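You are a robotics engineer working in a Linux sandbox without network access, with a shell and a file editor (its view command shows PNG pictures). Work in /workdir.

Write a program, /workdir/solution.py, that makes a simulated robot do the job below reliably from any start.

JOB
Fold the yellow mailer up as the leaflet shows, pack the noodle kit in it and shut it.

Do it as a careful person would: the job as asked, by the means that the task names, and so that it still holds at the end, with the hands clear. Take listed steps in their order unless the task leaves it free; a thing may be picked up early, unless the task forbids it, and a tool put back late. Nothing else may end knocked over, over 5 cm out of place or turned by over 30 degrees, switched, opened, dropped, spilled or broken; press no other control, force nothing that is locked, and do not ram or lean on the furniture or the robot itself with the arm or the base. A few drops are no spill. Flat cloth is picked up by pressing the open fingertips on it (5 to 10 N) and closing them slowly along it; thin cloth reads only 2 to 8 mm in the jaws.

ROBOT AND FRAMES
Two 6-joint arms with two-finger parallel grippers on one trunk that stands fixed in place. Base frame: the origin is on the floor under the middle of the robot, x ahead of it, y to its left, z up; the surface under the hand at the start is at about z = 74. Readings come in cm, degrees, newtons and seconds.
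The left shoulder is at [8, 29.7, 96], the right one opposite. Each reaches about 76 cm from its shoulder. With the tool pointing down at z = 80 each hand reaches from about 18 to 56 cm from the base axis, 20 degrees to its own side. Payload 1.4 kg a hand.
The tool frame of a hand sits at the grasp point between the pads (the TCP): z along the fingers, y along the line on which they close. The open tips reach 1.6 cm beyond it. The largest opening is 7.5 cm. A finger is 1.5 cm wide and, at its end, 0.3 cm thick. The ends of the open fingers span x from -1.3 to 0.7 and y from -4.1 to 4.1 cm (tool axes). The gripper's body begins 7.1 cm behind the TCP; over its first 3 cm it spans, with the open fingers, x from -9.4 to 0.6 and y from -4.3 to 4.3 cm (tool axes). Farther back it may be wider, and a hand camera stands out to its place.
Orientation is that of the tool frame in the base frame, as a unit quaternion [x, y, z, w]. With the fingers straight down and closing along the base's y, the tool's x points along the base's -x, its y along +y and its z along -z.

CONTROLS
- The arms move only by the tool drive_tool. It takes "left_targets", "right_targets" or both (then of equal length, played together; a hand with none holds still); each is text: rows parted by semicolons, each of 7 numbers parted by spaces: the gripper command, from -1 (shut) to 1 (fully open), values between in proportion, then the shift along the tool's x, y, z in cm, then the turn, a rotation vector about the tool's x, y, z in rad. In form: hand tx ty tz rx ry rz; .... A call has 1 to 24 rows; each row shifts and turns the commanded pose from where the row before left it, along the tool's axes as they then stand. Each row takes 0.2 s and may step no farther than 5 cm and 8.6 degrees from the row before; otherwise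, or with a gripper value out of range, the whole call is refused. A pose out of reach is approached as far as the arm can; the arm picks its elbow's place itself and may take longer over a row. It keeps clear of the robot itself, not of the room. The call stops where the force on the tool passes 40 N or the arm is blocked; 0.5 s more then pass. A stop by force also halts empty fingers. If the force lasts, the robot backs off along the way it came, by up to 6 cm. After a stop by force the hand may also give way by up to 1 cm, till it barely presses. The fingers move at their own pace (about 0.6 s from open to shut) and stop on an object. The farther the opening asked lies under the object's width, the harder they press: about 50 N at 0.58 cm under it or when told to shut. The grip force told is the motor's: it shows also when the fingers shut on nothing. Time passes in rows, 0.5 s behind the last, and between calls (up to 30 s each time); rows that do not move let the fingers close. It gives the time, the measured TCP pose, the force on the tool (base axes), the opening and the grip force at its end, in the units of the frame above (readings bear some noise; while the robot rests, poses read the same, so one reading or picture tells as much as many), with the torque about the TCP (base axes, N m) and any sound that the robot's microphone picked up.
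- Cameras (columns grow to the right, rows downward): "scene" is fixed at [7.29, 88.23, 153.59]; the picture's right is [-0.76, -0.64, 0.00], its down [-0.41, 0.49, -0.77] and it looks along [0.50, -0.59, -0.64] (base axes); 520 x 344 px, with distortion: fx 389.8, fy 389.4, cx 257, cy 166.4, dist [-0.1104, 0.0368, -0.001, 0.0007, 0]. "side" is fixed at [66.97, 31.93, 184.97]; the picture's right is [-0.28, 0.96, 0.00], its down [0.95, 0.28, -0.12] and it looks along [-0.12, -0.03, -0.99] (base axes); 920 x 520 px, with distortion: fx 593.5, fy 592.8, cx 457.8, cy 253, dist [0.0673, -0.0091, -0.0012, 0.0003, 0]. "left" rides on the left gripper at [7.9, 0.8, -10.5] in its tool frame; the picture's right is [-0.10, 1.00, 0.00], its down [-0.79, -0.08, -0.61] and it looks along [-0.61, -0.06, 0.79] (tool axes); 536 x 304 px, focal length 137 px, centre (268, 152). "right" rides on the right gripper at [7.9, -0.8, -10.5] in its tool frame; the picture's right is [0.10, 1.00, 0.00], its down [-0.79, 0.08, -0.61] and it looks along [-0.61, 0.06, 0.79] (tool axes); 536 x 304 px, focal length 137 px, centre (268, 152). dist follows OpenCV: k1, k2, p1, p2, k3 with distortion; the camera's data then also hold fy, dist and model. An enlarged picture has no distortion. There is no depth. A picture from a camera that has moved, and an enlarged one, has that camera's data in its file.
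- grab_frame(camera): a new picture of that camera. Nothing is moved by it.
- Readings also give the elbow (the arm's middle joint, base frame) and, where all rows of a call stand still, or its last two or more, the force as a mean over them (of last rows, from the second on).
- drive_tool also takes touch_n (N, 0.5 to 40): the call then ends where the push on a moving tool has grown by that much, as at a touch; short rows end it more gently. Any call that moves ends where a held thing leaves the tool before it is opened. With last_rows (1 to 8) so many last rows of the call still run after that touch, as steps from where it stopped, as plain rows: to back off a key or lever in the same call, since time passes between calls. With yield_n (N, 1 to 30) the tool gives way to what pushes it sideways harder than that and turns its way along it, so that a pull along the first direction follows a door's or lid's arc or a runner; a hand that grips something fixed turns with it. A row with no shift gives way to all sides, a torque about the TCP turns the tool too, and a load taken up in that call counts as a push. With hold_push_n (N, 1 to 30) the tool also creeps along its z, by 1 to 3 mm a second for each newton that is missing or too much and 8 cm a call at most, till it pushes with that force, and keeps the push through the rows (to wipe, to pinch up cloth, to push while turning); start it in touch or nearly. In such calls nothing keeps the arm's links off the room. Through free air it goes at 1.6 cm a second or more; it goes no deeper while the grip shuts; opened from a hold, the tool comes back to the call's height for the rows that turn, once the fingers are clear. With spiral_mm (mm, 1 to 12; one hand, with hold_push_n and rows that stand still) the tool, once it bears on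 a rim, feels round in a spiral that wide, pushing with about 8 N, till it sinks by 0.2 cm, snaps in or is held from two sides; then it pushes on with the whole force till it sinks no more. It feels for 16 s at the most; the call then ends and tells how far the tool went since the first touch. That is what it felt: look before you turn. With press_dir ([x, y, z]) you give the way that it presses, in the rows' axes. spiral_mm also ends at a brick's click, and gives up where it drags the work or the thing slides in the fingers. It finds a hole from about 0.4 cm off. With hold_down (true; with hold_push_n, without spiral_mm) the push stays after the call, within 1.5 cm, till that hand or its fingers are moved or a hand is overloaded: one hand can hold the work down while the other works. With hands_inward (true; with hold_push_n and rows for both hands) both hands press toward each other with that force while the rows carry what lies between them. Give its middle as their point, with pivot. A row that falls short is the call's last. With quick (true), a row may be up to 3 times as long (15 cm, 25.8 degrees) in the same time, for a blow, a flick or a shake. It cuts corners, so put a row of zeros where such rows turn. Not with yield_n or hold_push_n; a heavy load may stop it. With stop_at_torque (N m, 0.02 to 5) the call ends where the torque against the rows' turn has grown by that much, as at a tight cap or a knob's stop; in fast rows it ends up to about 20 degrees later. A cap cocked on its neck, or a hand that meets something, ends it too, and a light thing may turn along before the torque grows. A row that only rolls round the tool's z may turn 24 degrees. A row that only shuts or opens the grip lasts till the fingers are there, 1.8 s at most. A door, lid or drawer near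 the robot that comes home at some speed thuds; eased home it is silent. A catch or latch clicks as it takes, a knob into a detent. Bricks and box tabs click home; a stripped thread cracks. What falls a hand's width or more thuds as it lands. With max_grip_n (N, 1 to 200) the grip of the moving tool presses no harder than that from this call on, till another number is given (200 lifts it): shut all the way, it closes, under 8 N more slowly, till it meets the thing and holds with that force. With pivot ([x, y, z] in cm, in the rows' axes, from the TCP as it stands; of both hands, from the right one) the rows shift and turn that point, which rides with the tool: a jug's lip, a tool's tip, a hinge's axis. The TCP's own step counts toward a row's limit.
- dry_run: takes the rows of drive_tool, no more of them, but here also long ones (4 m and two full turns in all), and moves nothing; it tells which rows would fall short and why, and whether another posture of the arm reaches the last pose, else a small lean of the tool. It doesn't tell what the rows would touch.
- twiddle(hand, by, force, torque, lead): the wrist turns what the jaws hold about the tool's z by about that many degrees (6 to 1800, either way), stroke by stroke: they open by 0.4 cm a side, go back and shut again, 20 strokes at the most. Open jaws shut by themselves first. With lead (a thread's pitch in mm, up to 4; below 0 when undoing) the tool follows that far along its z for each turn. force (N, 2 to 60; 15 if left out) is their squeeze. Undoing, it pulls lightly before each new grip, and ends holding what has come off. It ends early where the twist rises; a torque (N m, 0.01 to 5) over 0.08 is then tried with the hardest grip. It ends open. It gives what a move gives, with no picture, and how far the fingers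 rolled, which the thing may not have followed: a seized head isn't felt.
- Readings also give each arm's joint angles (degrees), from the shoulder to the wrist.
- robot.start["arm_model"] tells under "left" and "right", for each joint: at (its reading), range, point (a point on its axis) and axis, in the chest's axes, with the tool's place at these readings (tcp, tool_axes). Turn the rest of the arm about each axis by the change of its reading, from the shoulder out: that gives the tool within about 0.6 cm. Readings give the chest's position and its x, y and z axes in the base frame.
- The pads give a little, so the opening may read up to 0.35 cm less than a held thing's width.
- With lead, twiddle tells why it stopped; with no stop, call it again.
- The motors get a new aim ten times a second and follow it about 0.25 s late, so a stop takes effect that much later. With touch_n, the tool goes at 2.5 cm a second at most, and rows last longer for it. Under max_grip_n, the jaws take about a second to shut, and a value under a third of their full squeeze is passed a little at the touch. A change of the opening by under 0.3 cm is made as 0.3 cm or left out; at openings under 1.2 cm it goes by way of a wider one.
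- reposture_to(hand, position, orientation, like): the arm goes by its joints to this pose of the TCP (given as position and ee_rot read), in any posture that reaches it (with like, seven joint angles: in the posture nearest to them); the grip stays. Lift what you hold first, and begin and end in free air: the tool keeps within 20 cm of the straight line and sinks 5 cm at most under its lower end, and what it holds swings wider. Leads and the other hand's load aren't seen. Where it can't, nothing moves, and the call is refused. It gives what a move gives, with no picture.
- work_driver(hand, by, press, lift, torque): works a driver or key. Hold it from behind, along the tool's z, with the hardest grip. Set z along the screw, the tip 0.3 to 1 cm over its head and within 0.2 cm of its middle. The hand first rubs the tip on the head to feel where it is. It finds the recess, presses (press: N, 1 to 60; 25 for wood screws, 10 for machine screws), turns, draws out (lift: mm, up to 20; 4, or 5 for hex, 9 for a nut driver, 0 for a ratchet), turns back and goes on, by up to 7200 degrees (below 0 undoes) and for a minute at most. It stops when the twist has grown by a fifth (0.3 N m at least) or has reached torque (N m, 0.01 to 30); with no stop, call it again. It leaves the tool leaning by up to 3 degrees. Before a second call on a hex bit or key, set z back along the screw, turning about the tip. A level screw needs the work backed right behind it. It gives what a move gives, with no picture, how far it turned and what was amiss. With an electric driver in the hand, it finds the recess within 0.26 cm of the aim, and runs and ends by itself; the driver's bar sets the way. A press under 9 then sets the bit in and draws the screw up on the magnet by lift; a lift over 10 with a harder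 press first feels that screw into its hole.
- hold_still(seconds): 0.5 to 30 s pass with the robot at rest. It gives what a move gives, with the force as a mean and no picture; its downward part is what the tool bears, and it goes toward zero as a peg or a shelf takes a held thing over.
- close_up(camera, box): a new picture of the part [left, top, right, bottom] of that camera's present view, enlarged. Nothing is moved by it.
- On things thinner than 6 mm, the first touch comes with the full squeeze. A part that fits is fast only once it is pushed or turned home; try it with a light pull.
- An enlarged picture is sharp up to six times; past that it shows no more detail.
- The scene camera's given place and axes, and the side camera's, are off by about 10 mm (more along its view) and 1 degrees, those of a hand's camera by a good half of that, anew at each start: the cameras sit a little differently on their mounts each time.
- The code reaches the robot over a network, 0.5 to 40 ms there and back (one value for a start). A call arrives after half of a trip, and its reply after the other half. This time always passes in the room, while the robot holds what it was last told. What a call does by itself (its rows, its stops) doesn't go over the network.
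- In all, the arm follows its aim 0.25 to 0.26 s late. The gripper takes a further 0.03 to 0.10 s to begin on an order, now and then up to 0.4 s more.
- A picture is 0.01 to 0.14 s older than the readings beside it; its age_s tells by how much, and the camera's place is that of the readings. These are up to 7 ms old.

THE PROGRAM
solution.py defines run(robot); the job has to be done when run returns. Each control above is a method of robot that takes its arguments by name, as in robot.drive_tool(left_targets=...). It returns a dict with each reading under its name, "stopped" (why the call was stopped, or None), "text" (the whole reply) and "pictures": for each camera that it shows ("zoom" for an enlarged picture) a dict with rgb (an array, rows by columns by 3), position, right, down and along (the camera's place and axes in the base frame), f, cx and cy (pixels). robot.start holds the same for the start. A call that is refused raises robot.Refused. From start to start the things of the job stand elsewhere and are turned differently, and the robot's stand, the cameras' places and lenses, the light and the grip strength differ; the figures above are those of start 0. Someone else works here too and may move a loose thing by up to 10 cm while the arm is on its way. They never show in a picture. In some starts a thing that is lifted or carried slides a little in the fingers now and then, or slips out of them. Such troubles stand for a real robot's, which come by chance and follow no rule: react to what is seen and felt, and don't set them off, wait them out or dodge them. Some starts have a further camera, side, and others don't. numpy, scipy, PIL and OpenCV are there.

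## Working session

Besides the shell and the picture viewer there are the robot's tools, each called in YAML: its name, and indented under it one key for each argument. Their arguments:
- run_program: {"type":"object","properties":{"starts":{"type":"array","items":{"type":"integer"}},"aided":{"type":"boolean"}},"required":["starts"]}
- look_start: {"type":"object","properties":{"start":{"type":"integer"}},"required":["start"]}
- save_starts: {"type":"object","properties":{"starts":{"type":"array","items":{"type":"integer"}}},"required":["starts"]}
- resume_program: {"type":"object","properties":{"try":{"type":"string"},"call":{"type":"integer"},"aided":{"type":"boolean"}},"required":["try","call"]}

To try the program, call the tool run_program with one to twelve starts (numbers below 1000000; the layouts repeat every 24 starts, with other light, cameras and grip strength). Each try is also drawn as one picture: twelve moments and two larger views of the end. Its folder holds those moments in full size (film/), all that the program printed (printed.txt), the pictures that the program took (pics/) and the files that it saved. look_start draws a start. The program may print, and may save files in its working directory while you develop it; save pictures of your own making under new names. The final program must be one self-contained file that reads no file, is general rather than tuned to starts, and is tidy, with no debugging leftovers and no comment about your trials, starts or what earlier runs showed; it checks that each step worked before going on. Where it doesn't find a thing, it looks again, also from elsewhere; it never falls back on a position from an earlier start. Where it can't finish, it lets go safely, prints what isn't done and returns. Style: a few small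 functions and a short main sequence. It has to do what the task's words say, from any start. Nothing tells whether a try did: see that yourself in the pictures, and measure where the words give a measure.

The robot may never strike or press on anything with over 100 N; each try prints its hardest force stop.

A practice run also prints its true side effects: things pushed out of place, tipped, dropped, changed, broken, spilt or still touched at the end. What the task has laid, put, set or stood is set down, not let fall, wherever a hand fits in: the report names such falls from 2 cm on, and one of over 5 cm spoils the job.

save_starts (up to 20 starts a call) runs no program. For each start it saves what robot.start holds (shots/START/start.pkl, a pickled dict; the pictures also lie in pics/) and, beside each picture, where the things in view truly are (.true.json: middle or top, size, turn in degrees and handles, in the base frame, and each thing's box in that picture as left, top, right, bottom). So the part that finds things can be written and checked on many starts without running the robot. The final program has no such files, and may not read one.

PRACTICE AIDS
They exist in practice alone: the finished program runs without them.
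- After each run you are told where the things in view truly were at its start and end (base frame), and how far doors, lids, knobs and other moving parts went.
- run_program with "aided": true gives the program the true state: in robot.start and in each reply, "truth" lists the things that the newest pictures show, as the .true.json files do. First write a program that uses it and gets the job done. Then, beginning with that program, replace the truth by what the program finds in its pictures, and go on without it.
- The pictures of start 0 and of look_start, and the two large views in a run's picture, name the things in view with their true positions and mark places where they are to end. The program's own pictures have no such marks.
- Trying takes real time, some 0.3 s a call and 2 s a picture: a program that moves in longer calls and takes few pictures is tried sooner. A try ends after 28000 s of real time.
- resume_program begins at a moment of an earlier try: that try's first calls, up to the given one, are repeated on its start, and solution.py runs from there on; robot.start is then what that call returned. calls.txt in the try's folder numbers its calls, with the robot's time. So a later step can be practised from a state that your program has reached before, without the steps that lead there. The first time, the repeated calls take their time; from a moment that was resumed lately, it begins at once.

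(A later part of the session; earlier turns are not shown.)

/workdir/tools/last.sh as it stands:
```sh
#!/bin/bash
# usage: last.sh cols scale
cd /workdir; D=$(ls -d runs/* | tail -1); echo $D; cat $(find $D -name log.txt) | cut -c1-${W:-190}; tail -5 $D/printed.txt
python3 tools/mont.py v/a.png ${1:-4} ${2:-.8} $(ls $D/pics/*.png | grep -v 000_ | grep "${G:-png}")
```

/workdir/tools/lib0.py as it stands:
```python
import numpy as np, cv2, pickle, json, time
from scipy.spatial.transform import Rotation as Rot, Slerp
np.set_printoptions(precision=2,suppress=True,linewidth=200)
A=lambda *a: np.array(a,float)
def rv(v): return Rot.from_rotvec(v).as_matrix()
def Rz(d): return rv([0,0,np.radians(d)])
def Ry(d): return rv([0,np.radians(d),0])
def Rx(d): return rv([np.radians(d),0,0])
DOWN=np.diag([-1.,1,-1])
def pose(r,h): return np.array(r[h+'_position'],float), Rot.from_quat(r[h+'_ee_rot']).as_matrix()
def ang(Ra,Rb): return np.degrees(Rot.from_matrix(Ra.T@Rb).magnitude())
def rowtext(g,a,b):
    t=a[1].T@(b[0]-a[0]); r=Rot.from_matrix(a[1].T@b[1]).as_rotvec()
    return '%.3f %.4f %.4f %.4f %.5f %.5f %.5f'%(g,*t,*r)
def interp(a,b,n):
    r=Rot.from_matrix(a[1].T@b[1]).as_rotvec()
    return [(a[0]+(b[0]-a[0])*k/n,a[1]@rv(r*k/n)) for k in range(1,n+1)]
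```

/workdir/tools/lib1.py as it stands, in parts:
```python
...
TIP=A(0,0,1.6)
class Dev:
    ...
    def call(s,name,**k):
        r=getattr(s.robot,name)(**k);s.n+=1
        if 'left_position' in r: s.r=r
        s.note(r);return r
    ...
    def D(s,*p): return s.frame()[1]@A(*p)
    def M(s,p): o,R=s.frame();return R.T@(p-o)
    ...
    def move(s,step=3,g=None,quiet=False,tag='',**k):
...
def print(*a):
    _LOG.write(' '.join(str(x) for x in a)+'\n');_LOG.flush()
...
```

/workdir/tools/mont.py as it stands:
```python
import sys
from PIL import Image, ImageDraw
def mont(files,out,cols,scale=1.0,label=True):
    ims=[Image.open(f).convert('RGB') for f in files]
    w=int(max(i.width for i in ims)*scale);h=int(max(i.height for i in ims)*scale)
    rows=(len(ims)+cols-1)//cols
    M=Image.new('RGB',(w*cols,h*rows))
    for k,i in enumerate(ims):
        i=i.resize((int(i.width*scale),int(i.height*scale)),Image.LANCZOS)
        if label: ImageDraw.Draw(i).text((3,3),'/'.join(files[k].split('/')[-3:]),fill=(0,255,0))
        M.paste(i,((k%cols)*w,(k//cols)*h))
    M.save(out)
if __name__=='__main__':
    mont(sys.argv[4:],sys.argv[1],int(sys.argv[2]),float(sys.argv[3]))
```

run_program:
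  starts: [1]
  aided: true

```text
start 1: the program ran to its end; ended at 84 s after 34 calls; force stops 0; side effects: kit is still touched; picture: runs/011_start1/film.png
truly, at the start (base frame, cm): yellow mailer middle [51.2, 14.7, 74.1], turned 30.0 degrees; noodle kit middle [54.0, -11.8, 75.9], turned -44.0 degrees; yellow mailer inside top [51.0, 15.1, 74.2], turned 30.0 degrees; yellow mailer left lid wing middle [31.0, 25.6, 74.1], turned to 0.0 degrees (shut 90.0, open 0.0); yellow mailer left back ear middle [35.0, 16.4, 74.1], turned to 0.0 degrees (shut 90.0, open 0.0); yellow mailer lid middle [41.6, 31.4, 74.1], turned to 0.0 degrees (shut 90.0, open 0.0); yellow mailer back wall middle [46.4, 23.1, 74.1], turned to -0.0 degrees (shut 90.0, open 0.0); yellow mailer tuck flap middle [37.0, 39.5, 74.1], turned to 0.0 degrees (shut 90.0, open 0.0); yellow mailer left outer wall middle [39.4, 7.9, 74.1], turned to -0.0 degrees (shut 90.0, open 0.0); yellow mailer left wall top middle [36.5, 6.2, 74.1], turned to 0.0 degrees (shut 90.0, open 0.0); yellow mailer left inner wall middle [33.7, 4.6, 74.1], turned to -0.0 degrees (shut 90.0, open 0.0); yellow mailer right lid wing middle [52.0, 37.7, 74.1], turned to 0.0 degrees (shut 90.0, open 0.0); yellow mailer right back ear middle [58.0, 29.7, 74.1], turned to 0.0 degrees (shut 90.0, open 0.0); yellow mailer left front ear middle [44.5, -0.2, 74.1], turned to -0.0 degrees (shut 90.0, open 0.0); yellow mailer front wall middle [56.1, 6.4, 74.1], turned to 0.0 degrees (shut 90.0, open 0.0); yellow mailer right outer wall middle [63.1, 21.6, 74.1], turned to 0.0 degrees (shut 90.0, open 0.0)
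truly, at the end (base frame, cm): yellow mailer middle [51.3, 14.7, 74.1], turned 30.0 degrees; noodle kit middle [54.0, -11.8, 75.9], turned -44.0 degrees; yellow mailer inside top [51.1, 15.1, 74.2], turned 30.0 degrees; yellow mailer back wall middle [46.4, 23.1, 74.1], turned to 0.0 degrees (shut 90.0, open 0.0); yellow mailer left inner wall middle [33.7, 4.6, 74.1], turned to -0.0 degrees (shut 90.0, open 0.0); yellow mailer left wall top middle [36.5, 6.2, 74.1], turned to -0.0 degrees (shut 90.0, open 0.0); yellow mailer right outer wall middle [63.1, 21.6, 74.1], turned to 0.0 degrees (shut 90.0, open 0.0); yellow mailer left outer wall middle [39.4, 7.9, 74.1], turned to 0.0 degrees (shut 90.0, open 0.0); yellow mailer front wall middle [56.1, 6.3, 74.1], turned to 0.0 degrees (shut 90.0, open 0.0); yellow mailer right back ear middle [58.0, 29.6, 74.1], turned to 0.0 degrees (shut 90.0, open 0.0); yellow mailer right wall top middle [66.0, 23.2, 74.1], turned to -0.0 degrees (shut 90.0, open 0.0); yellow mailer left front ear middle [44.5, -0.2, 74.1], turned to 0.0 degrees (shut 90.0, open 0.0); yellow mailer right front ear middle [67.5, 13.1, 74.1], turned to 0.0 degrees (shut 90.0, open 0.0); yellow mailer left back ear middle [35.0, 16.3, 74.1], turned to 0.0 degrees (shut 90.0, open 0.0); yellow mailer lid middle [41.6, 31.4, 74.1], turned to -0.0 degrees (shut 90.0, open 0.0); yellow mailer right inner wall middle [68.8, 24.9, 74.1], turned to -0.0 degrees (shut 90.0, open 0.0)
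truly, parts that move: yellow mailer left lid wing turns from 90 (shut) to 0 (open) degrees: 0 at the start, 0 to 0 on the way, 0 at the end; yellow mailer left back ear turns from 90 (shut) to 0 (open) degrees: 0 at the start, 0 to 0 on the way, 0 at the end; yellow mailer lid turns from 90 (shut) to 0 (open) degrees: 0 at the start, 0 to 0 on the way, -0 at the end; yellow mailer back wall turns from 90 (shut) to 0 (open) degrees: -0 at the start, -0 to -0 on the way, 0 at the end; yellow mailer tuck flap turns from 90 (shut) to 0 (open) degrees: 0 at the start, 0 to 0 on the way, 0 at the end; yellow mailer left outer wall turns from 90 (shut) to 0 (open) degrees: -0 at the start, -0 to -0 on the way, 0 at the end; yellow mailer left wall top turns from 90 (shut) to 0 (open) degrees: 0 at the start, 0 to 0 on the way, -0 at the end; yellow mailer left inner wall turns from 90 (shut) to 0 (open) degrees: -0 at the start, -0 to -0 on the way, -0 at the end
```

```bash
cd /workdir; tools/last.sh | sed 's/BW.*LIW/LIW/; s/ L=.*//'
```

```text
runs/011_start1
#1  l tipM [2.97 1.94 8.02] err [-0.03 -0.06  0.02] F [-2.37  1.49  0.1 ] w 0.0 
#2  l tipM [2.87 1.99 0.22] err [-0.13 -0.01  0.82] F [-0.39  2.53  9.  ] w 0.0 
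#3  r tipM [-26.11   3.71   9.93] err [-0.11 -0.29 -0.07] F [-0.85 -0.67  0.6 ] w 0.0 
#4  r tipM [-25.62   3.9    5.51] err [-1.12 -0.1   7.51] F [-0.21 -0.57  1.1 ] w 0.0  right hand out of reach, approached as far as the arm can: row 6 (row 6: the arm would meet the robot's
#5  r tipM [-23.28   3.98   5.86] err [-1.28 -0.02  7.36] F [-0.87 -0.31  0.7 ] w 0.0 
#6  M [51.2, 14.7, 74.1] 30.0 0 LIW=-0 LOW=0 LWT=-0
#7  r tipM [-20.05   4.02  10.1 ] err [-1.05  0.02  7.6 ] F [-0.86 -0.89  0.8 ] w 0.0 
#8  M [51.2, 14.7, 74.1] 30.0 0 LIW=-0 LOW=0 LWT=-0
#9  r tipM [-16.93   0.01  10.63] err [-0.93  0.01  7.63] F [-0.08 -0.53  0.2 ] w 0.0 
#10  M [51.2, 14.7, 74.1] 30.0 0 LIW=-0 LOW=0 LWT=-0
#11  r tipM [-13.85   0.09  11.55] err [-1.    0.09  7.66] F [-0.82 -0.22  0.4 ] w 0.0 
#12 held 60 M [51.2, 14.7, 74.1] 30.0 0 LIW=-0 LOW=0 LWT=-0
#13  r tipM [-19.15   0.06  10.24] err [-1.15  0.06  7.24] F [ 0.51  0.28 -0.6 ] w 0.0 
#14 free M [51.2, 14.7, 74.1] 30.0 0 LIW=-0 LOW=0 LWT=-0
#15  r tipM [-11.61   0.01  12.15] err [-1.01  0.01  7.65] F [-0.75 -1.3  -0.1 ] w 0.0 
#16 held 90 M [51.2, 14.7, 74.1] 30.0 0 LIW=-0 LOW=0 LWT=-0
#17  r tipM [-19.06   0.11  10.28] err [-1.06  0.11  7.28] F [ 0.39  0.47 -0.8 ] w 0.0 
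#18 free M [51.2, 14.7, 74.1] 30.0 0 LIW=-0 LOW=0 LWT=-0
#19  r tipM [-10.06   0.03  11.88] err [-1.    0.03  7.65] F [-1.94 -0.15  0.3 ] w 0.0 
#20 held 110 M [51.2, 14.7, 74.1] 30.0 0 LIW=-0 LOW=0 LWT=-0
#21  r tipM [-19.08   0.03  10.32] err [-1.08  0.03  7.32] F [ 1.26 -0.61 -0.9 ] w 0.0 
#22 free M [51.2, 14.7, 74.1] 30.0 0 LIW=-0 LOW=0 LWT=-0
#23  r tipM [-8.72  0.07 11.2 ] err [-1.02  0.07  7.75] F [-1.42 -0.45 -0.6 ] w 0.0 
#24 held 130 M [51.2, 14.7, 74.1] 30.0 0 LIW=-0 LOW=0 LWT=-0
#25  r tipM [-19.1    0.1   10.38] err [-1.1   0.1   7.38] F [ 0.65  0.32 -1.8 ] w 0.0 
#26 free M [51.2, 14.7, 74.1] 30.0 0 LIW=-0 LOW=0 LWT=-0
#27  r tipM [-7.55  0.01 10.05] err [-0.85  0.01  7.8 ] F [-1.64 -1.25 -0.4 ] w 0.0 
#28 held 150 M [51.2, 14.7, 74.1] 30.0 0 LIW=-0 LOW=0 LWT=-0
#29  r tipM [-19.03  -0.08  10.39] err [-1.03 -0.08  7.39] F [ 1.88  0.65 -0.8 ] w 0.0 
#30 free M [51.2, 14.7, 74.1] 30.0 0 LIW=-0 LOW=0 LWT=-0
#32 10s M [51.3, 14.7, 74.1] 30.0 0 LIW=-0 LOW=0 LWT=-0
#34 40s M [51.3, 14.7, 74.1] 30.0 0 LIW=-0 LOW=0 LWT=-0
```

View /workdir/v/a.png

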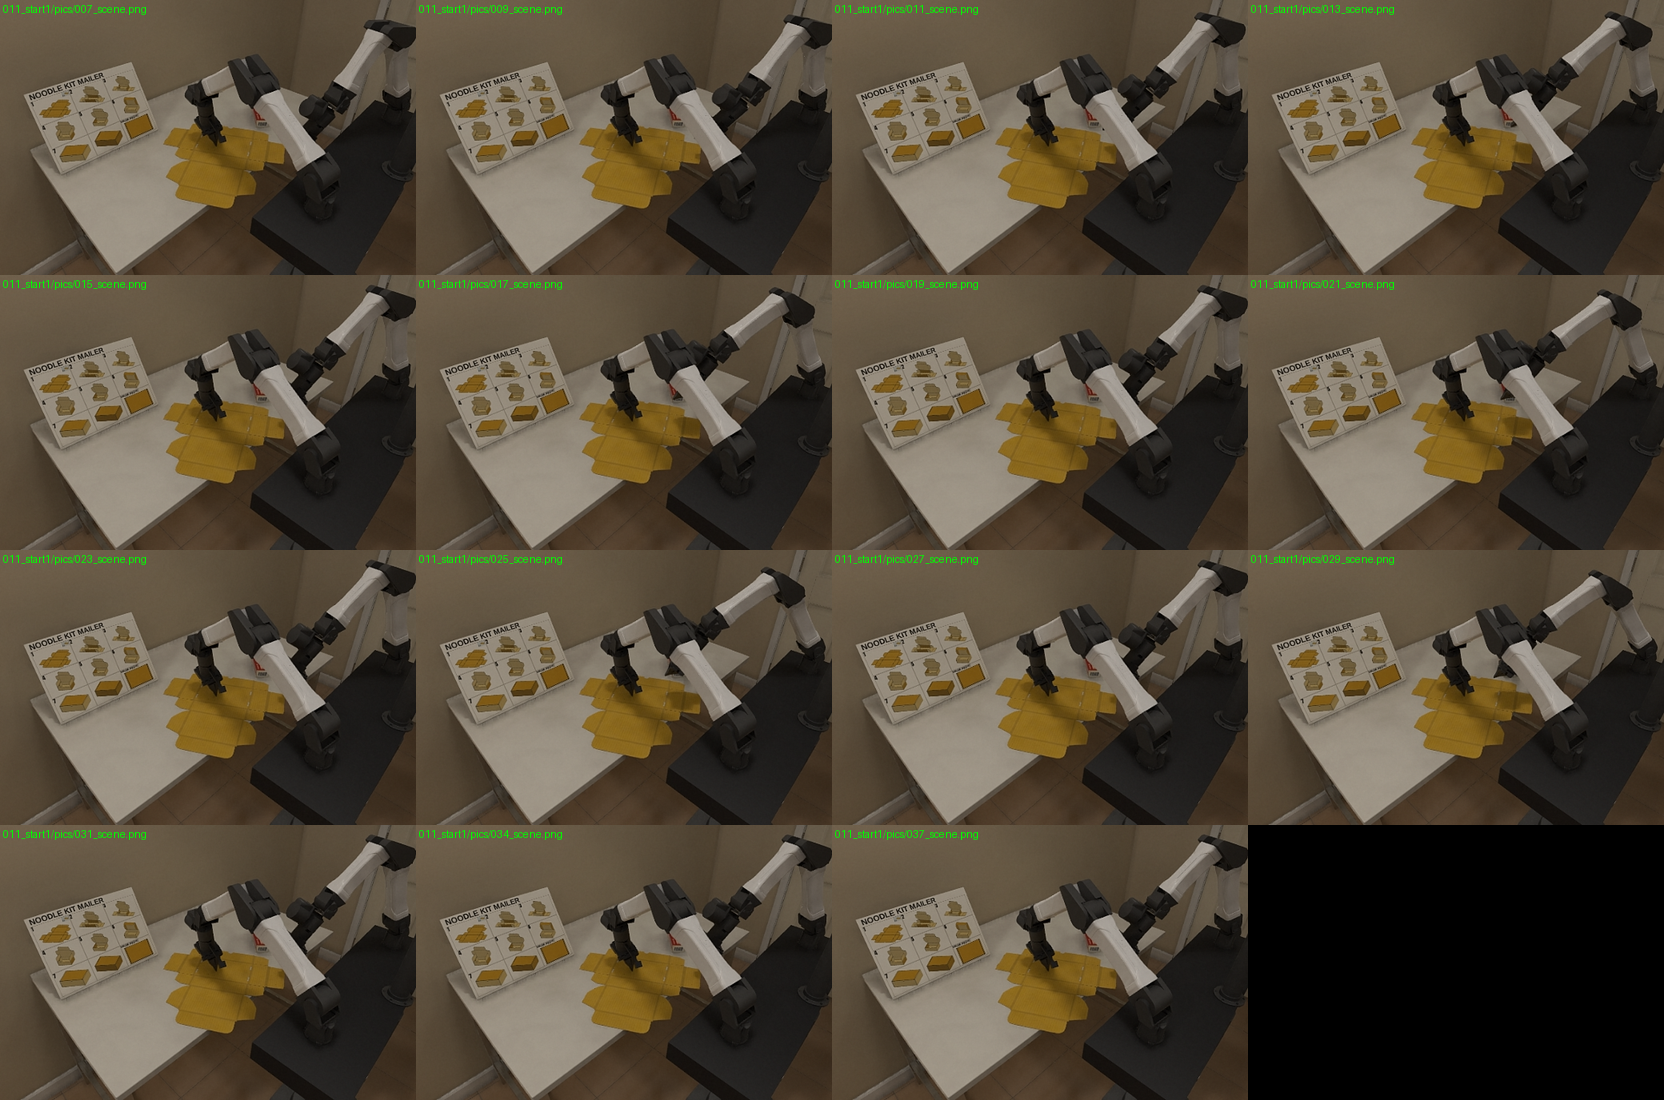

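```bash
cd /workdir; cat > tools/kin.py <<'E'
SIDE={'left':1.,'right':-1.}
QLO=np.radians([-148,-88,2,-88,2,-118]);QHI=np.radians([173,118,175,88,178,118])
UP,FORE,BEND,WR,HAND=26.4,25.23,np.radians(13.75),7.39,np.array([4.38,0,16.65])
def fk(h,q,full=False):
    """q: azimuth, shoulder, elbow, wrist pitch, wrist yaw, roll (own convention, rad)"""
    R1=rv([0,0,q[0]]);b=A(6,30*SIDE[h],96);ey=R1[:,1]
    dirn=lambda a:R1@A(np.sin(a),0,np.cos(a))
    p2=b+2*R1[:,0];p3=p2+UP*dirn(q[1]);p4=p3+FORE*dirn(q[1]+q[2]-BEND)
    R4=R1@rv([0,q[1]+q[2]+q[3],0]);p5=p4+WR*R4[:,2]
    R5=R4@rv([q[4],0,0]);R=R5@rv([0,0,q[5]]);p=p5+R@HAND
    if not full: return p,R
    return p,R,np.array([b,p2,p3,p4,p5,p5]),np.array([[0,0,1.],ey,ey,ey,R4[:,0],R[:,2]])
def ik(h,p,R):
    w=p-R@HAND-A(6,30*SIDE[h],96);az=np.arctan2(w[1],w[0]);M=rv([0,0,-az])@R
    q5=np.arcsin(np.clip(-M[1,2],-1,1));pitch=np.arctan2(M[0,2],M[2,2])%(2*np.pi);q6=np.arctan2(M[1,0],M[1,1])
    r=np.hypot(w[0],w[1])-2-WR*np.sin(pitch);z=w[2]-WR*np.cos(pitch);L=np.hypot(r,z)
    c=(L*L-UP*UP-FORE*FORE)/(2*UP*FORE)
    if abs(c)>1: return None
    e=np.arccos(c);q2=np.arctan2(r,z)-np.arctan2(FORE*np.sin(e),UP+FORE*np.cos(e));q3=e+BEND
    return np.array([az,q2,q3,pitch-q2-q3,q5,q6])
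def jac(h,q,pt=None):
    p,R,P,Ax=fk(h,q,True);pt=p if pt is None else pt
    return np.vstack([np.cross(Ax,pt-P).T,Ax.T])
E
cat > exp.py <<'E'
def run(robot):
    d=Dev(robot);D=[]
    def rec(h): D.append((h,d.cmd[h],{k:v for k,v in d.r.items() if k not in('pictures','truth','text')}))
    for h,p,R in(('right',A(40,-30,74),Rz(30)@DOWN),('left',A(40,35,74),Rz(-20)@DOWN)):
        d.move(**{h:[(p+[0,0,10],R),(p+[0,0,1],R)]},g=-1);rec(h)
        d.move(**{h:[(p+[0,0,-.9],R)]},step=.5);rec(h)
        for o,w in[([2,0,0],0),([-2,0,0],0),([0,0,0],0),([0,2,0],0),([0,-2,0],0),([0,0,0],0),([0,0,0],[8,0,0]),([0,0,0],[-8,0,0]),([0,0,0],[0,8,0]),([0,0,0],[0,-8,0]),([0,0,0],[0,0,10]),([0,0,0],[0,0,-10])]:
            d.move(**{h:[(p+[0,0,-.9]+o,rv(np.radians(A(0,0,0)+w))@R)]},step=1)
            d.call('hold_still',seconds=1);rec(h);d.call('grab_frame',camera=h)
        d.move(**{h:[(p+[0,0,15],R)]});rec(h)
    pickle.dump(D,open('stiff.pkl','wb'))
    d.move(left=[(A(30,50,100),DOWN)])
    # keep-out map for right arm
    for az,tilt,roll in[(0,0,0),(0,0,90),(0,0,-60),(0,30,0),(45,30,0),(90,30,0),(90,50,0),(45,50,0)]:
      for y,z in[(-10,74),(5,74),(-10,84)]:
        R=Rz(az)@Ry(-tilt)@DOWN@Rz(roll)
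        a=d.cmd['right'];b=(A(38,y,z)-R@TIP,R);rows=[rowtext(-1,a,b)]
        for k in range(23):
            c=(b[0]-[1,0,0],R);rows.append(rowtext(-1,b,c));b=c
        t=robot.dry_run(right_targets=';'.join(rows))['text']
        print(az,tilt,roll,y,z,t[:200])
E
cat tools/lib0.py tools/kin.py tools/lib1.py exp.py > solution.py
```

```text
(no output)
```

run_program:
  starts: [10]
  aided: true

```text
start 10: the program ran to its end; ended at 76 s after 103 calls; force stops 0; side effects: none; picture: runs/012_start10/film.png
truly, at the start (base frame, cm): yellow mailer middle [37.1, 2.7, 74.1], turned -106.0 degrees; noodle kit middle [67.0, -23.2, 75.9], turned 130.0 degrees; yellow mailer inside top [37.5, 2.6, 74.2], turned -106.0 degrees; yellow mailer right inner wall middle [31.6, -16.9, 74.1], turned to 0.0 degrees (shut 90.0, open 0.0); yellow mailer right wall top middle [32.5, -13.7, 74.1], turned to 0.0 degrees (shut 90.0, open 0.0); yellow mailer right back ear middle [42.7, -12.7, 74.1], turned to 0.0 degrees (shut 90.0, open 0.0); yellow mailer right outer wall middle [33.4, -10.5, 74.1], turned to 0.0 degrees (shut 90.0, open 0.0); yellow mailer left front ear middle [31.5, 18.1, 74.1], turned to -0.0 degrees (shut 90.0, open 0.0); yellow mailer front wall middle [27.8, 5.3, 74.1], turned to 0.0 degrees (shut 90.0, open 0.0); yellow mailer left outer wall middle [40.8, 15.9, 74.1], turned to 0.0 degrees (shut 90.0, open 0.0); yellow mailer left wall top middle [41.7, 19.1, 74.1], turned to 0.0 degrees (shut 90.0, open 0.0); yellow mailer right lid wing middle [52.6, -14.3, 74.1], turned to 0.0 degrees (shut 90.0, open 0.0); yellow mailer left inner wall middle [42.6, 22.3, 74.1], turned to 0.0 degrees (shut 90.0, open 0.0); yellow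 mailer right front ear middle [24.3, -7.5, 74.1], turned to -0.0 degrees (shut 90.0, open 0.0); yellow mailer left back ear middle [49.9, 12.9, 74.1], turned to 0.0 degrees (shut 90.0, open 0.0); yellow mailer back wall middle [46.4, 0.1, 74.1], turned to -0.0 degrees (shut 90.0, open 0.0)
truly, at the end (base frame, cm): yellow mailer middle [37.1, 2.7, 74.1], turned -106.0 degrees; noodle kit middle [67.0, -23.2, 75.9], turned 130.0 degrees; yellow mailer inside top [37.5, 2.6, 74.2], turned -106.0 degrees; yellow mailer right inner wall middle [31.6, -16.9, 74.1], turned to 0.0 degrees (shut 90.0, open 0.0); yellow mailer right back ear middle [42.7, -12.7, 74.1], turned to 0.0 degrees (shut 90.0, open 0.0); yellow mailer right wall top middle [32.5, -13.7, 74.1], turned to 0.0 degrees (shut 90.0, open 0.0); yellow mailer right lid wing middle [52.6, -14.3, 74.1], turned to 0.0 degrees (shut 90.0, open 0.0); yellow mailer right outer wall middle [33.4, -10.5, 74.1], turned to 0.0 degrees (shut 90.0, open 0.0); yellow mailer right front ear middle [24.3, -7.5, 74.1], turned to -0.0 degrees (shut 90.0, open 0.0); yellow mailer back wall middle [46.4, 0.1, 74.1], turned to -0.0 degrees (shut 90.0, open 0.0); yellow mailer lid middle [55.6, -2.5, 74.1], turned to 0.0 degrees (shut 90.0, open 0.0); yellow mailer tuck flap middle [64.6, -5.1, 74.1], turned to -0.0 degrees (shut 90.0, open 0.0); yellow mailer left inner wall middle [42.6, 22.3, 74.1], turned to 0.0 degrees (shut 90.0, open 0.0); yellow mailer front wall middle [27.8, 5.3, 74.1], turned to 0.0 degrees (shut 90.0, open 0.0); yellow mailer left front ear middle [31.5, 18.1, 74.1], turned to -0.0 degrees (shut 90.0, open 0.0); yellow mailer left wall top middle [41.7, 19.1, 74.1], turned to 0.0 degrees (shut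 90.0, open 0.0)
truly, parts that move: yellow mailer right inner wall turns from 90 (shut) to 0 (open) degrees: 0 at the start, 0 to 0 on the way, 0 at the end; yellow mailer right wall top turns from 90 (shut) to 0 (open) degrees: 0 at the start, 0 to 0 on the way, 0 at the end; yellow mailer right back ear turns from 90 (shut) to 0 (open) degrees: 0 at the start, 0 to 0 on the way, 0 at the end; yellow mailer right outer wall turns from 90 (shut) to 0 (open) degrees: 0 at the start, 0 to 0 on the way, 0 at the end; yellow mailer left front ear turns from 90 (shut) to 0 (open) degrees: -0 at the start, -0 to -0 on the way, -0 at the end; yellow mailer front wall turns from 90 (shut) to 0 (open) degrees: 0 at the start, 0 to 0 on the way, 0 at the end; yellow mailer left outer wall turns from 90 (shut) to 0 (open) degrees: 0 at the start, 0 to 0 on the way, 0 at the end; yellow mailer left wall top turns from 90 (shut) to 0 (open) degrees: 0 at the start, 0 to 0 on the way, 0 at the end
```

```bash
cd /workdir; D=$(ls -d runs/* | tail -1); grep -v '^#' $(find $D -name log.txt) | sed 's/right hand would fall short//; s/(1 is at the shoulder)//' | cut -c1-120; cat tools/lib0.py tools/kin.py > t.py; cat >> t.py <<E
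D=pickle.load(open('$(find $D -name stiff.pkl)','rb'))
for H in('right','left'):
  DQ=[];T=[]
  for h,c,r in D:
    if h!=H: continue
    p,R=pose(r,h);q=ik(h,p,R);qc=ik(h,*c)
    if len(DQ)<2: print(np.degrees(q),r[h+'_joint angles'],fk(h,q)[0]-p)
    J=jac(h,q);J[:3]/=100
    tau=J.T@np.r_[r[h+'_ft_force'],r[h+'_torque']]
    DQ.append(q-qc);T.append(tau)
  DQ=np.array(DQ);T=np.array(T)
  for j in range(6):
    k=np.polyfit(DQ[:,j],T[:,j],1);print(H,j,k,np.std(T[:,j]-np.polyval(k,DQ[:,j])),np.degrees(np.ptp(DQ[:,j])))
E
python3 t.py
```

```text
0 0 0 -10 74 : row 23, 24 (row 23: the arm would meet the robot's body; short by 1.3 cm and 0.0 degrees; no clear postur
0 0 0 5 74 : row 23, 24 (row 23: the arm would meet the robot's body; short by 1.2 cm and 0.0 degrees; no clear posture 
0 0 0 -10 84 : row 23, 24 (row 23: the arm would meet the robot's body; short by 1.2 cm and 0.0 degrees; no clear postur
0 0 90 -10 74 : row 5, 6, 7, 8, 9, 10, 11, 12, 13, 14, 15, 16, 17, 18, 19, 20, 21, 22, 23, 24 (row 5: joint 6 at its end
0 0 90 5 74 : row 1, 2, 3, 4, 5, 6, 7, 8, 9, 10, 11, 12, 13, 14, 15, 16, 17, 18, 19, 20, 21, 22, 23, 24 (row 1: joint 6 
0 0 90 -10 84 : row 5, 6, 7, 8, 9, 10, 11, 12, 13, 14, 15, 16, 17, 18, 19, 20, 21, 22, 23, 24 (row 5: joint 6 at its end
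0 0 -60 -10 74 : row 20, 21, 22, 23, 24 (row 20: the arm would meet the robot's body; short by 0.9 cm and 0.0 degrees; n
0 0 -60 5 74 : row 20, 21, 22, 23, 24 (row 20: the arm would meet the robot's body; short by 1.0 cm and 0.0 degrees; no 
0 0 -60 -10 84 : row 23, 24 (row 23: the arm would meet the robot's body; short by 1.3 cm and 0.0 degrees; no clear post
0 30 0 -10 74 : row 7, 8, 9, 10, 11, 12, 13, 14, 15, 16, 17, 18, 19, 20, 21, 22, 23, 24 (row 7: the arm would meet the r
0 30 0 5 74 : row 8, 9, 10, 11, 12, 13, 14, 15, 16, 17, 18, 19, 20, 21, 22, 23, 24 (row 8: the arm would meet the robot'
0 30 0 -10 84 : row 22, 23, 24 (row 22: the arm would meet the robot's body; short by 1.3 cm and 0.0 degrees; no clear p
45 30 0 -10 74 : row 12, 13, 14, 15, 16, 17, 18, 19, 20, 21, 22, 23, 24 (row 12: the arm would meet the robot's body; sh
45 30 0 5 74 : row 12, 13, 14, 15, 16, 17, 18, 19, 20, 21, 22, 23, 24 (row 12: the arm would meet the robot's body; shor
45 30 0 -10 84 : row 22, 23, 24 (row 22: the arm would meet the robot's body; short by 1.1 cm and 0.0 degrees; no clear 
90 30 0 -10 74 : row 19, 20, 21, 22, 23, 24 (row 19: the arm would meet the robot's body; short by 0.8 cm and 0.0 degree
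90 30 0 5 74 : row 19, 20, 21, 22, 23, 24 (row 19: the arm would meet the robot's body; short by 0.8 cm and 0.0 degrees;
90 30 0 -10 84 : row 23, 24 (row 23: the arm would meet the robot's body; short by 1.0 cm and 0.0 degrees; no clear post
90 50 0 -10 74 : row 19, 20, 21, 22, 23, 24 (row 19: the arm would meet the robot's body; short by 0.6 cm and 0.0 degree
90 50 0 5 74 : row 19, 20, 21, 22, 23, 24 (row 19: the arm would meet the robot's body; short by 0.6 cm and 0.0 degrees;
90 50 0 -10 84 : row 22, 23, 24 (row 22: the arm would meet the robot's body; short by 0.3 cm and 0.0 degrees; no clear 
45 50 0 -10 74 : row 14, 15, 16, 17, 18, 19, 20, 21, 22, 23, 24 (row 14: the arm would meet the robot's body; short by 1
45 50 0 5 74 : row 14, 15, 16, 17, 18, 19, 20, 21, 22, 23, 24 (row 14: the arm would meet the robot's body; short by 1.3
45 50 0 -10 84 : row 11, 12, 13, 14, 15, 16, 17, 18, 19, 20, 21, 22, 23, 24 (row 11: the arm would meet the robot's body
[  3.31  38.56 104.43  37.15  -0.09 -26.35] [3.4, 38.7, 0.0, 104.3, 37.1, 90.0, -26.3] [0. 0. 0.]
[  3.34  40.56 104.77  35.01   0.07 -26.32] [3.4, 40.6, 0.0, 104.8, 34.9, 90.0, -26.3] [0. 0. 0.]
right 0 [250.1    0.14] 0.2996430063648398 0.7536953111435625
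right 1 [240.32  -1.81] 0.9987313472779855 1.7741991658536227
right 2 [199.99  -0.78] 1.2148311719786637 0.9302837977845535
right 3 [17.22 -0.16] 0.2358567642865745 6.109979454237794
right 4 [15.4 -0. ] 0.12053924432286303 8.07196109685989
right 5 [ 8.73 -0.01] 0.04303475257453315 2.256003176165634
[  5.15  38.72 103.84  37.19  -0.05  24.85] [-5.1, 38.8, 0.0, 103.8, 37.2, 90.1, -24.8] [0. 0. 0.]
[  5.14  40.93 103.97  35.21  -0.03  24.83] [-5.1, 41.0, 0.0, 103.9, 35.3, 90.1, -24.8] [ 0.  0. -0.]
left 0 [169.75   0.02] 0.470327712606857 0.7019294000161722
left 1 [227.41  -1.28] 1.520735869741611 1.5744499948944193
left 2 [123.75  -1.88] 1.1871300897496542 1.6023870109136542
left 3 [18.12 -0.07] 0.23359486938028556 5.735161766177582
left 4 [12.84  0.03] 0.1269102163872952 8.04190204442714
left 5 [6.6  0.01] 0.032669127855463574 2.551554327912462
```

```bash
cd /workdir && ls && ls tools runs && cat tools/lib0.py tools/kin.py tools/lib1.py && cat tools/last.sh
```

```text
exp.py
pics
runs
shots
solution.py
start0
t.py
tools
v
runs:
002_start0
003_start0
004_start0
005_start10
006_start10
007_start10
008_start10
009_start10
010_start10
011_start1
012_start10

tools:
geo.py
kin.py
last.sh
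lay.py
lib0.py
lib1.py
mont.py
rect.py
top.py
import numpy as np, cv2, pickle, json, time
from scipy.spatial.transform import Rotation as Rot, Slerp
np.set_printoptions(precision=2,suppress=True,linewidth=200)
A=lambda *a: np.array(a,float)
def rv(v): return Rot.from_rotvec(v).as_matrix()
def Rz(d): return rv([0,0,np.radians(d)])
def Ry(d): return rv([0,np.radians(d),0])
def Rx(d): return rv([np.radians(d),0,0])
DOWN=np.diag([-1.,1,-1])
def pose(r,h): return np.array(r[h+'_position'],float), Rot.from_quat(r[h+'_ee_rot']).as_matrix()
def ang(Ra,Rb): return np.degrees(Rot.from_matrix(Ra.T@Rb).magnitude())
def rowtext(g,a,b):
    t=a[1].T@(b[0]-a[0]); r=Rot.from_matrix(a[1].T@b[1]).as_rotvec()
    return '%.3f %.4f %.4f %.4f %.5f %.5f %.5f'%(g,*t,*r)
def interp(a,b,n):
    r=Rot.from_matrix(a[1].T@b[1]).as_rotvec()
    return [(a[0]+(b[0]-a[0])*k/n,a[1]@rv(r*k/n)) for k in range(1,n+1)]
SIDE={'left':1.,'right':-1.}
QLO=np.radians([-148,-88,2,-88,2,-118]);QHI=np.radians([173,118,175,88,178,118])
UP,FORE,BEND,WR,HAND=26.4,25.23,np.radians(13.75),7.39,np.array([4.38,0,16.65])
def fk(h,q,full=False):
    """q: azimuth, shoulder, elbow, wrist pitch, wrist yaw, roll (own convention, rad)"""
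    R1=rv([0,0,q[0]]);b=A(6,30*SIDE[h],96);ey=R1[:,1]
    dirn=lambda a:R1@A(np.sin(a),0,np.cos(a))
    p2=b+2*R1[:,0];p3=p2+UP*dirn(q[1]);p4=p3+FORE*dirn(q[1]+q[2]-BEND)
    R4=R1@rv([0,q[1]+q[2]+q[3],0]);p5=p4+WR*R4[:,2]
    R5=R4@rv([q[4],0,0]);R=R5@rv([0,0,q[5]]);p=p5+R@HAND
    if not full: return p,R
    return p,R,np.array([b,p2,p3,p4,p5,p5]),np.array([[0,0,1.],ey,ey,ey,R4[:,0],R[:,2]])
def ik(h,p,R):
    w=p-R@HAND-A(6,30*SIDE[h],96);az=np.arctan2(w[1],w[0]);M=rv([0,0,-az])@R
    q5=np.arcsin(np.clip(-M[1,2],-1,1));pitch=np.arctan2(M[0,2],M[2,2])%(2*np.pi);q6=np.arctan2(M[1,0],M[1,1])
    r=np.hypot(w[0],w[1])-2-WR*np.sin(pitch);z=w[2]-WR*np.cos(pitch);L=np.hypot(r,z)
    c=(L*L-UP*UP-FORE*FORE)/(2*UP*FORE)
    if abs(c)>1: return None
    e=np.arccos(c);q2=np.arctan2(r,z)-np.arctan2(FORE*np.sin(e),UP+FORE*np.cos(e));q3=e+BEND
    return np.array([az,q2,q3,pitch-q2-q3,q5,q6])
def jac(h,q,pt=None):
    p,R,P,Ax=fk(h,q,True);pt=p if pt is None else pt
    return np.vstack([np.cross(Ax,pt-P).T,Ax.T])
def nrm(v): return v/np.linalg.norm(v)
def tool(z,x):
    z=nrm(np.array(z,float));x=np.array(x,float);x=nrm(x-z*(x@z));return np.stack([x,np.cross(z,x),z],1)
TIP=A(0,0,1.6)
class Dev:
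    def __init__(s,robot):
        s.robot=robot;s.r=robot.start;s.cmd={h:pose(s.r,h) for h in('left','right')}
        s.g={h:(1 if s.r[h+'_gripper_width']>4 else -1) for h in s.cmd};s.n=0;s.T={}
        s.note(s.r)
    def note(s,r):
        for t in r.get('truth',[]) or []: s.T[t['name'].replace('yellow mailer ','')]=t
    def call(s,name,**k):
        r=getattr(s.robot,name)(**k);s.n+=1
        if 'left_position' in r: s.r=r
        s.note(r);return r
    def sync(s,h): s.cmd[h]=pose(s.r,h)
    def tip(s,h): p,R=pose(s.r,h);return p+R@TIP
    def frame(s):
        m=s.T['yellow mailer'];return A(m['centre'][0],m['centre'][1],74),Rz(m['yaw'])
    def W(s,*p): o,R=s.frame();return o+R@A(*p)
    def D(s,*p): return s.frame()[1]@A(*p)
    def M(s,p): o,R=s.frame();return R.T@(p-o)
    def expand(s,h,wps,step):
        out=[];a=s.cmd[h]
        for w in wps:
            b=(w[0]-w[1]@TIP,w[1])
            n=int(max(1,np.ceil(np.linalg.norm(b[0]-a[0])/step),np.ceil(ang(a[1],b[1])/8)))
            out+=interp(a,b,n);a=b
        return out
    def move(s,step=3,g=None,quiet=False,tag='',**k):
        P={h:s.expand(h,k.pop(h),step) for h in('left','right') if h in k}
        if g is not None:
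            for h in P: s.g[h]=g[h] if isinstance(g,dict) else g
        n=max(len(v) for v in P.values())
        for h in P: P[h]=[s.cmd[h]]+P[h]+[P[h][-1]]*(n-len(P[h]))
        for i in range(0,n,24):
            j=min(n,i+24)
            r=s.call('drive_tool',**{h+'_targets':';'.join(rowtext(s.g[h],P[h][q],P[h][q+1]) for q in range(i,j)) for h in P},**k)
            for h in P: s.cmd[h]=P[h][j]
            if r['stopped']:
                for h in P: s.sync(h)
                break
        if not quiet:
            for h in P: s.show(h,tag)
        return r
    def show(s,h,tag=''):
        r=s.r;p,R=pose(r,h);c=s.cmd[h]
        extra=[l for l in r['text'].split('\n') if not l.startswith(('stops so','stopped in','time','left_','right_','chest','left joints','right joints'))]
        print(f"#{s.n} {tag} {h[0]} tipM",s.M(s.tip(h)),'err',s.frame()[1].T@(s.tip(h)-c[0]-c[1]@TIP),'F',s.frame()[1].T@A(*r[h+'_ft_force']),'w',r[h+'_gripper_width'],r['stopped'] or '',*extra)
    def zoom(s,cam,p,half=75):
        c=s.robot.start['pictures'][cam] if cam in s.robot.start.get('pictures',{}) else s.cams[cam]
        d=np.array(p)-c['position']; z=d@c['along']
        u=c['cx']+c['f']*(d@c['right'])/z; v=c['cy']+c['f']*(d@c['down'])/z;half=half*c['f']/z
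        return s.call('close_up',camera=cam,box=[int(u-half*1.6),int(v-half*.9),int(u+half*1.6),int(v+half*.9)])
    def look(s,cam='scene',tag=''):
        r=s.call('grab_frame',camera=cam)
        s.angles(tag,r);return r
    def angles(s,tag,r):
        m=s.T['yellow mailer']
        ab=lambda n:''.join(w[0] for w in n.replace('yellow mailer ','').split()).upper()
        print(f'#{s.n}',tag,'M',m['centre'],m['yaw'],m['tilt'],' '.join(f"{ab(t['name'])}={t['now']:.0f}" for t in sorted(r['truth'],key=lambda t:t['name']) if 'now' in t))
_LOG=open('log.txt','w')
def print(*a):
    _LOG.write(' '.join(str(x) for x in a)+'\n');_LOG.flush()
def touch(d,h,p,R,z0=1.2,thr=3.5,lo=-1.5):
    """step down till force; returns cmd z at about zero force"""
    d.move(**{h:[(d.W(p[0],p[1],z0),R)]},quiet=True,step=2)
    f0=d.r[h+'_ft_force'][2];z=z0
    while z>lo:
        z-=.2;d.move(**{h:[(d.W(p[0],p[1],z),R)]},quiet=True)
        f=d.r[h+'_ft_force'][2]-f0
        if f>thr: break
    return z+(f-2)/28
#!/bin/bash
# usage: last.sh cols scale
cd /workdir; D=$(ls -d runs/* | tail -1); echo $D; cat $(find $D -name log.txt) | cut -c1-${W:-190}; tail -5 $D/printed.txt
python3 tools/mont.py v/a.png ${1:-4} ${2:-.8} $(ls $D/pics/*.png | grep -v 000_ | grep "${G:-png}")
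```

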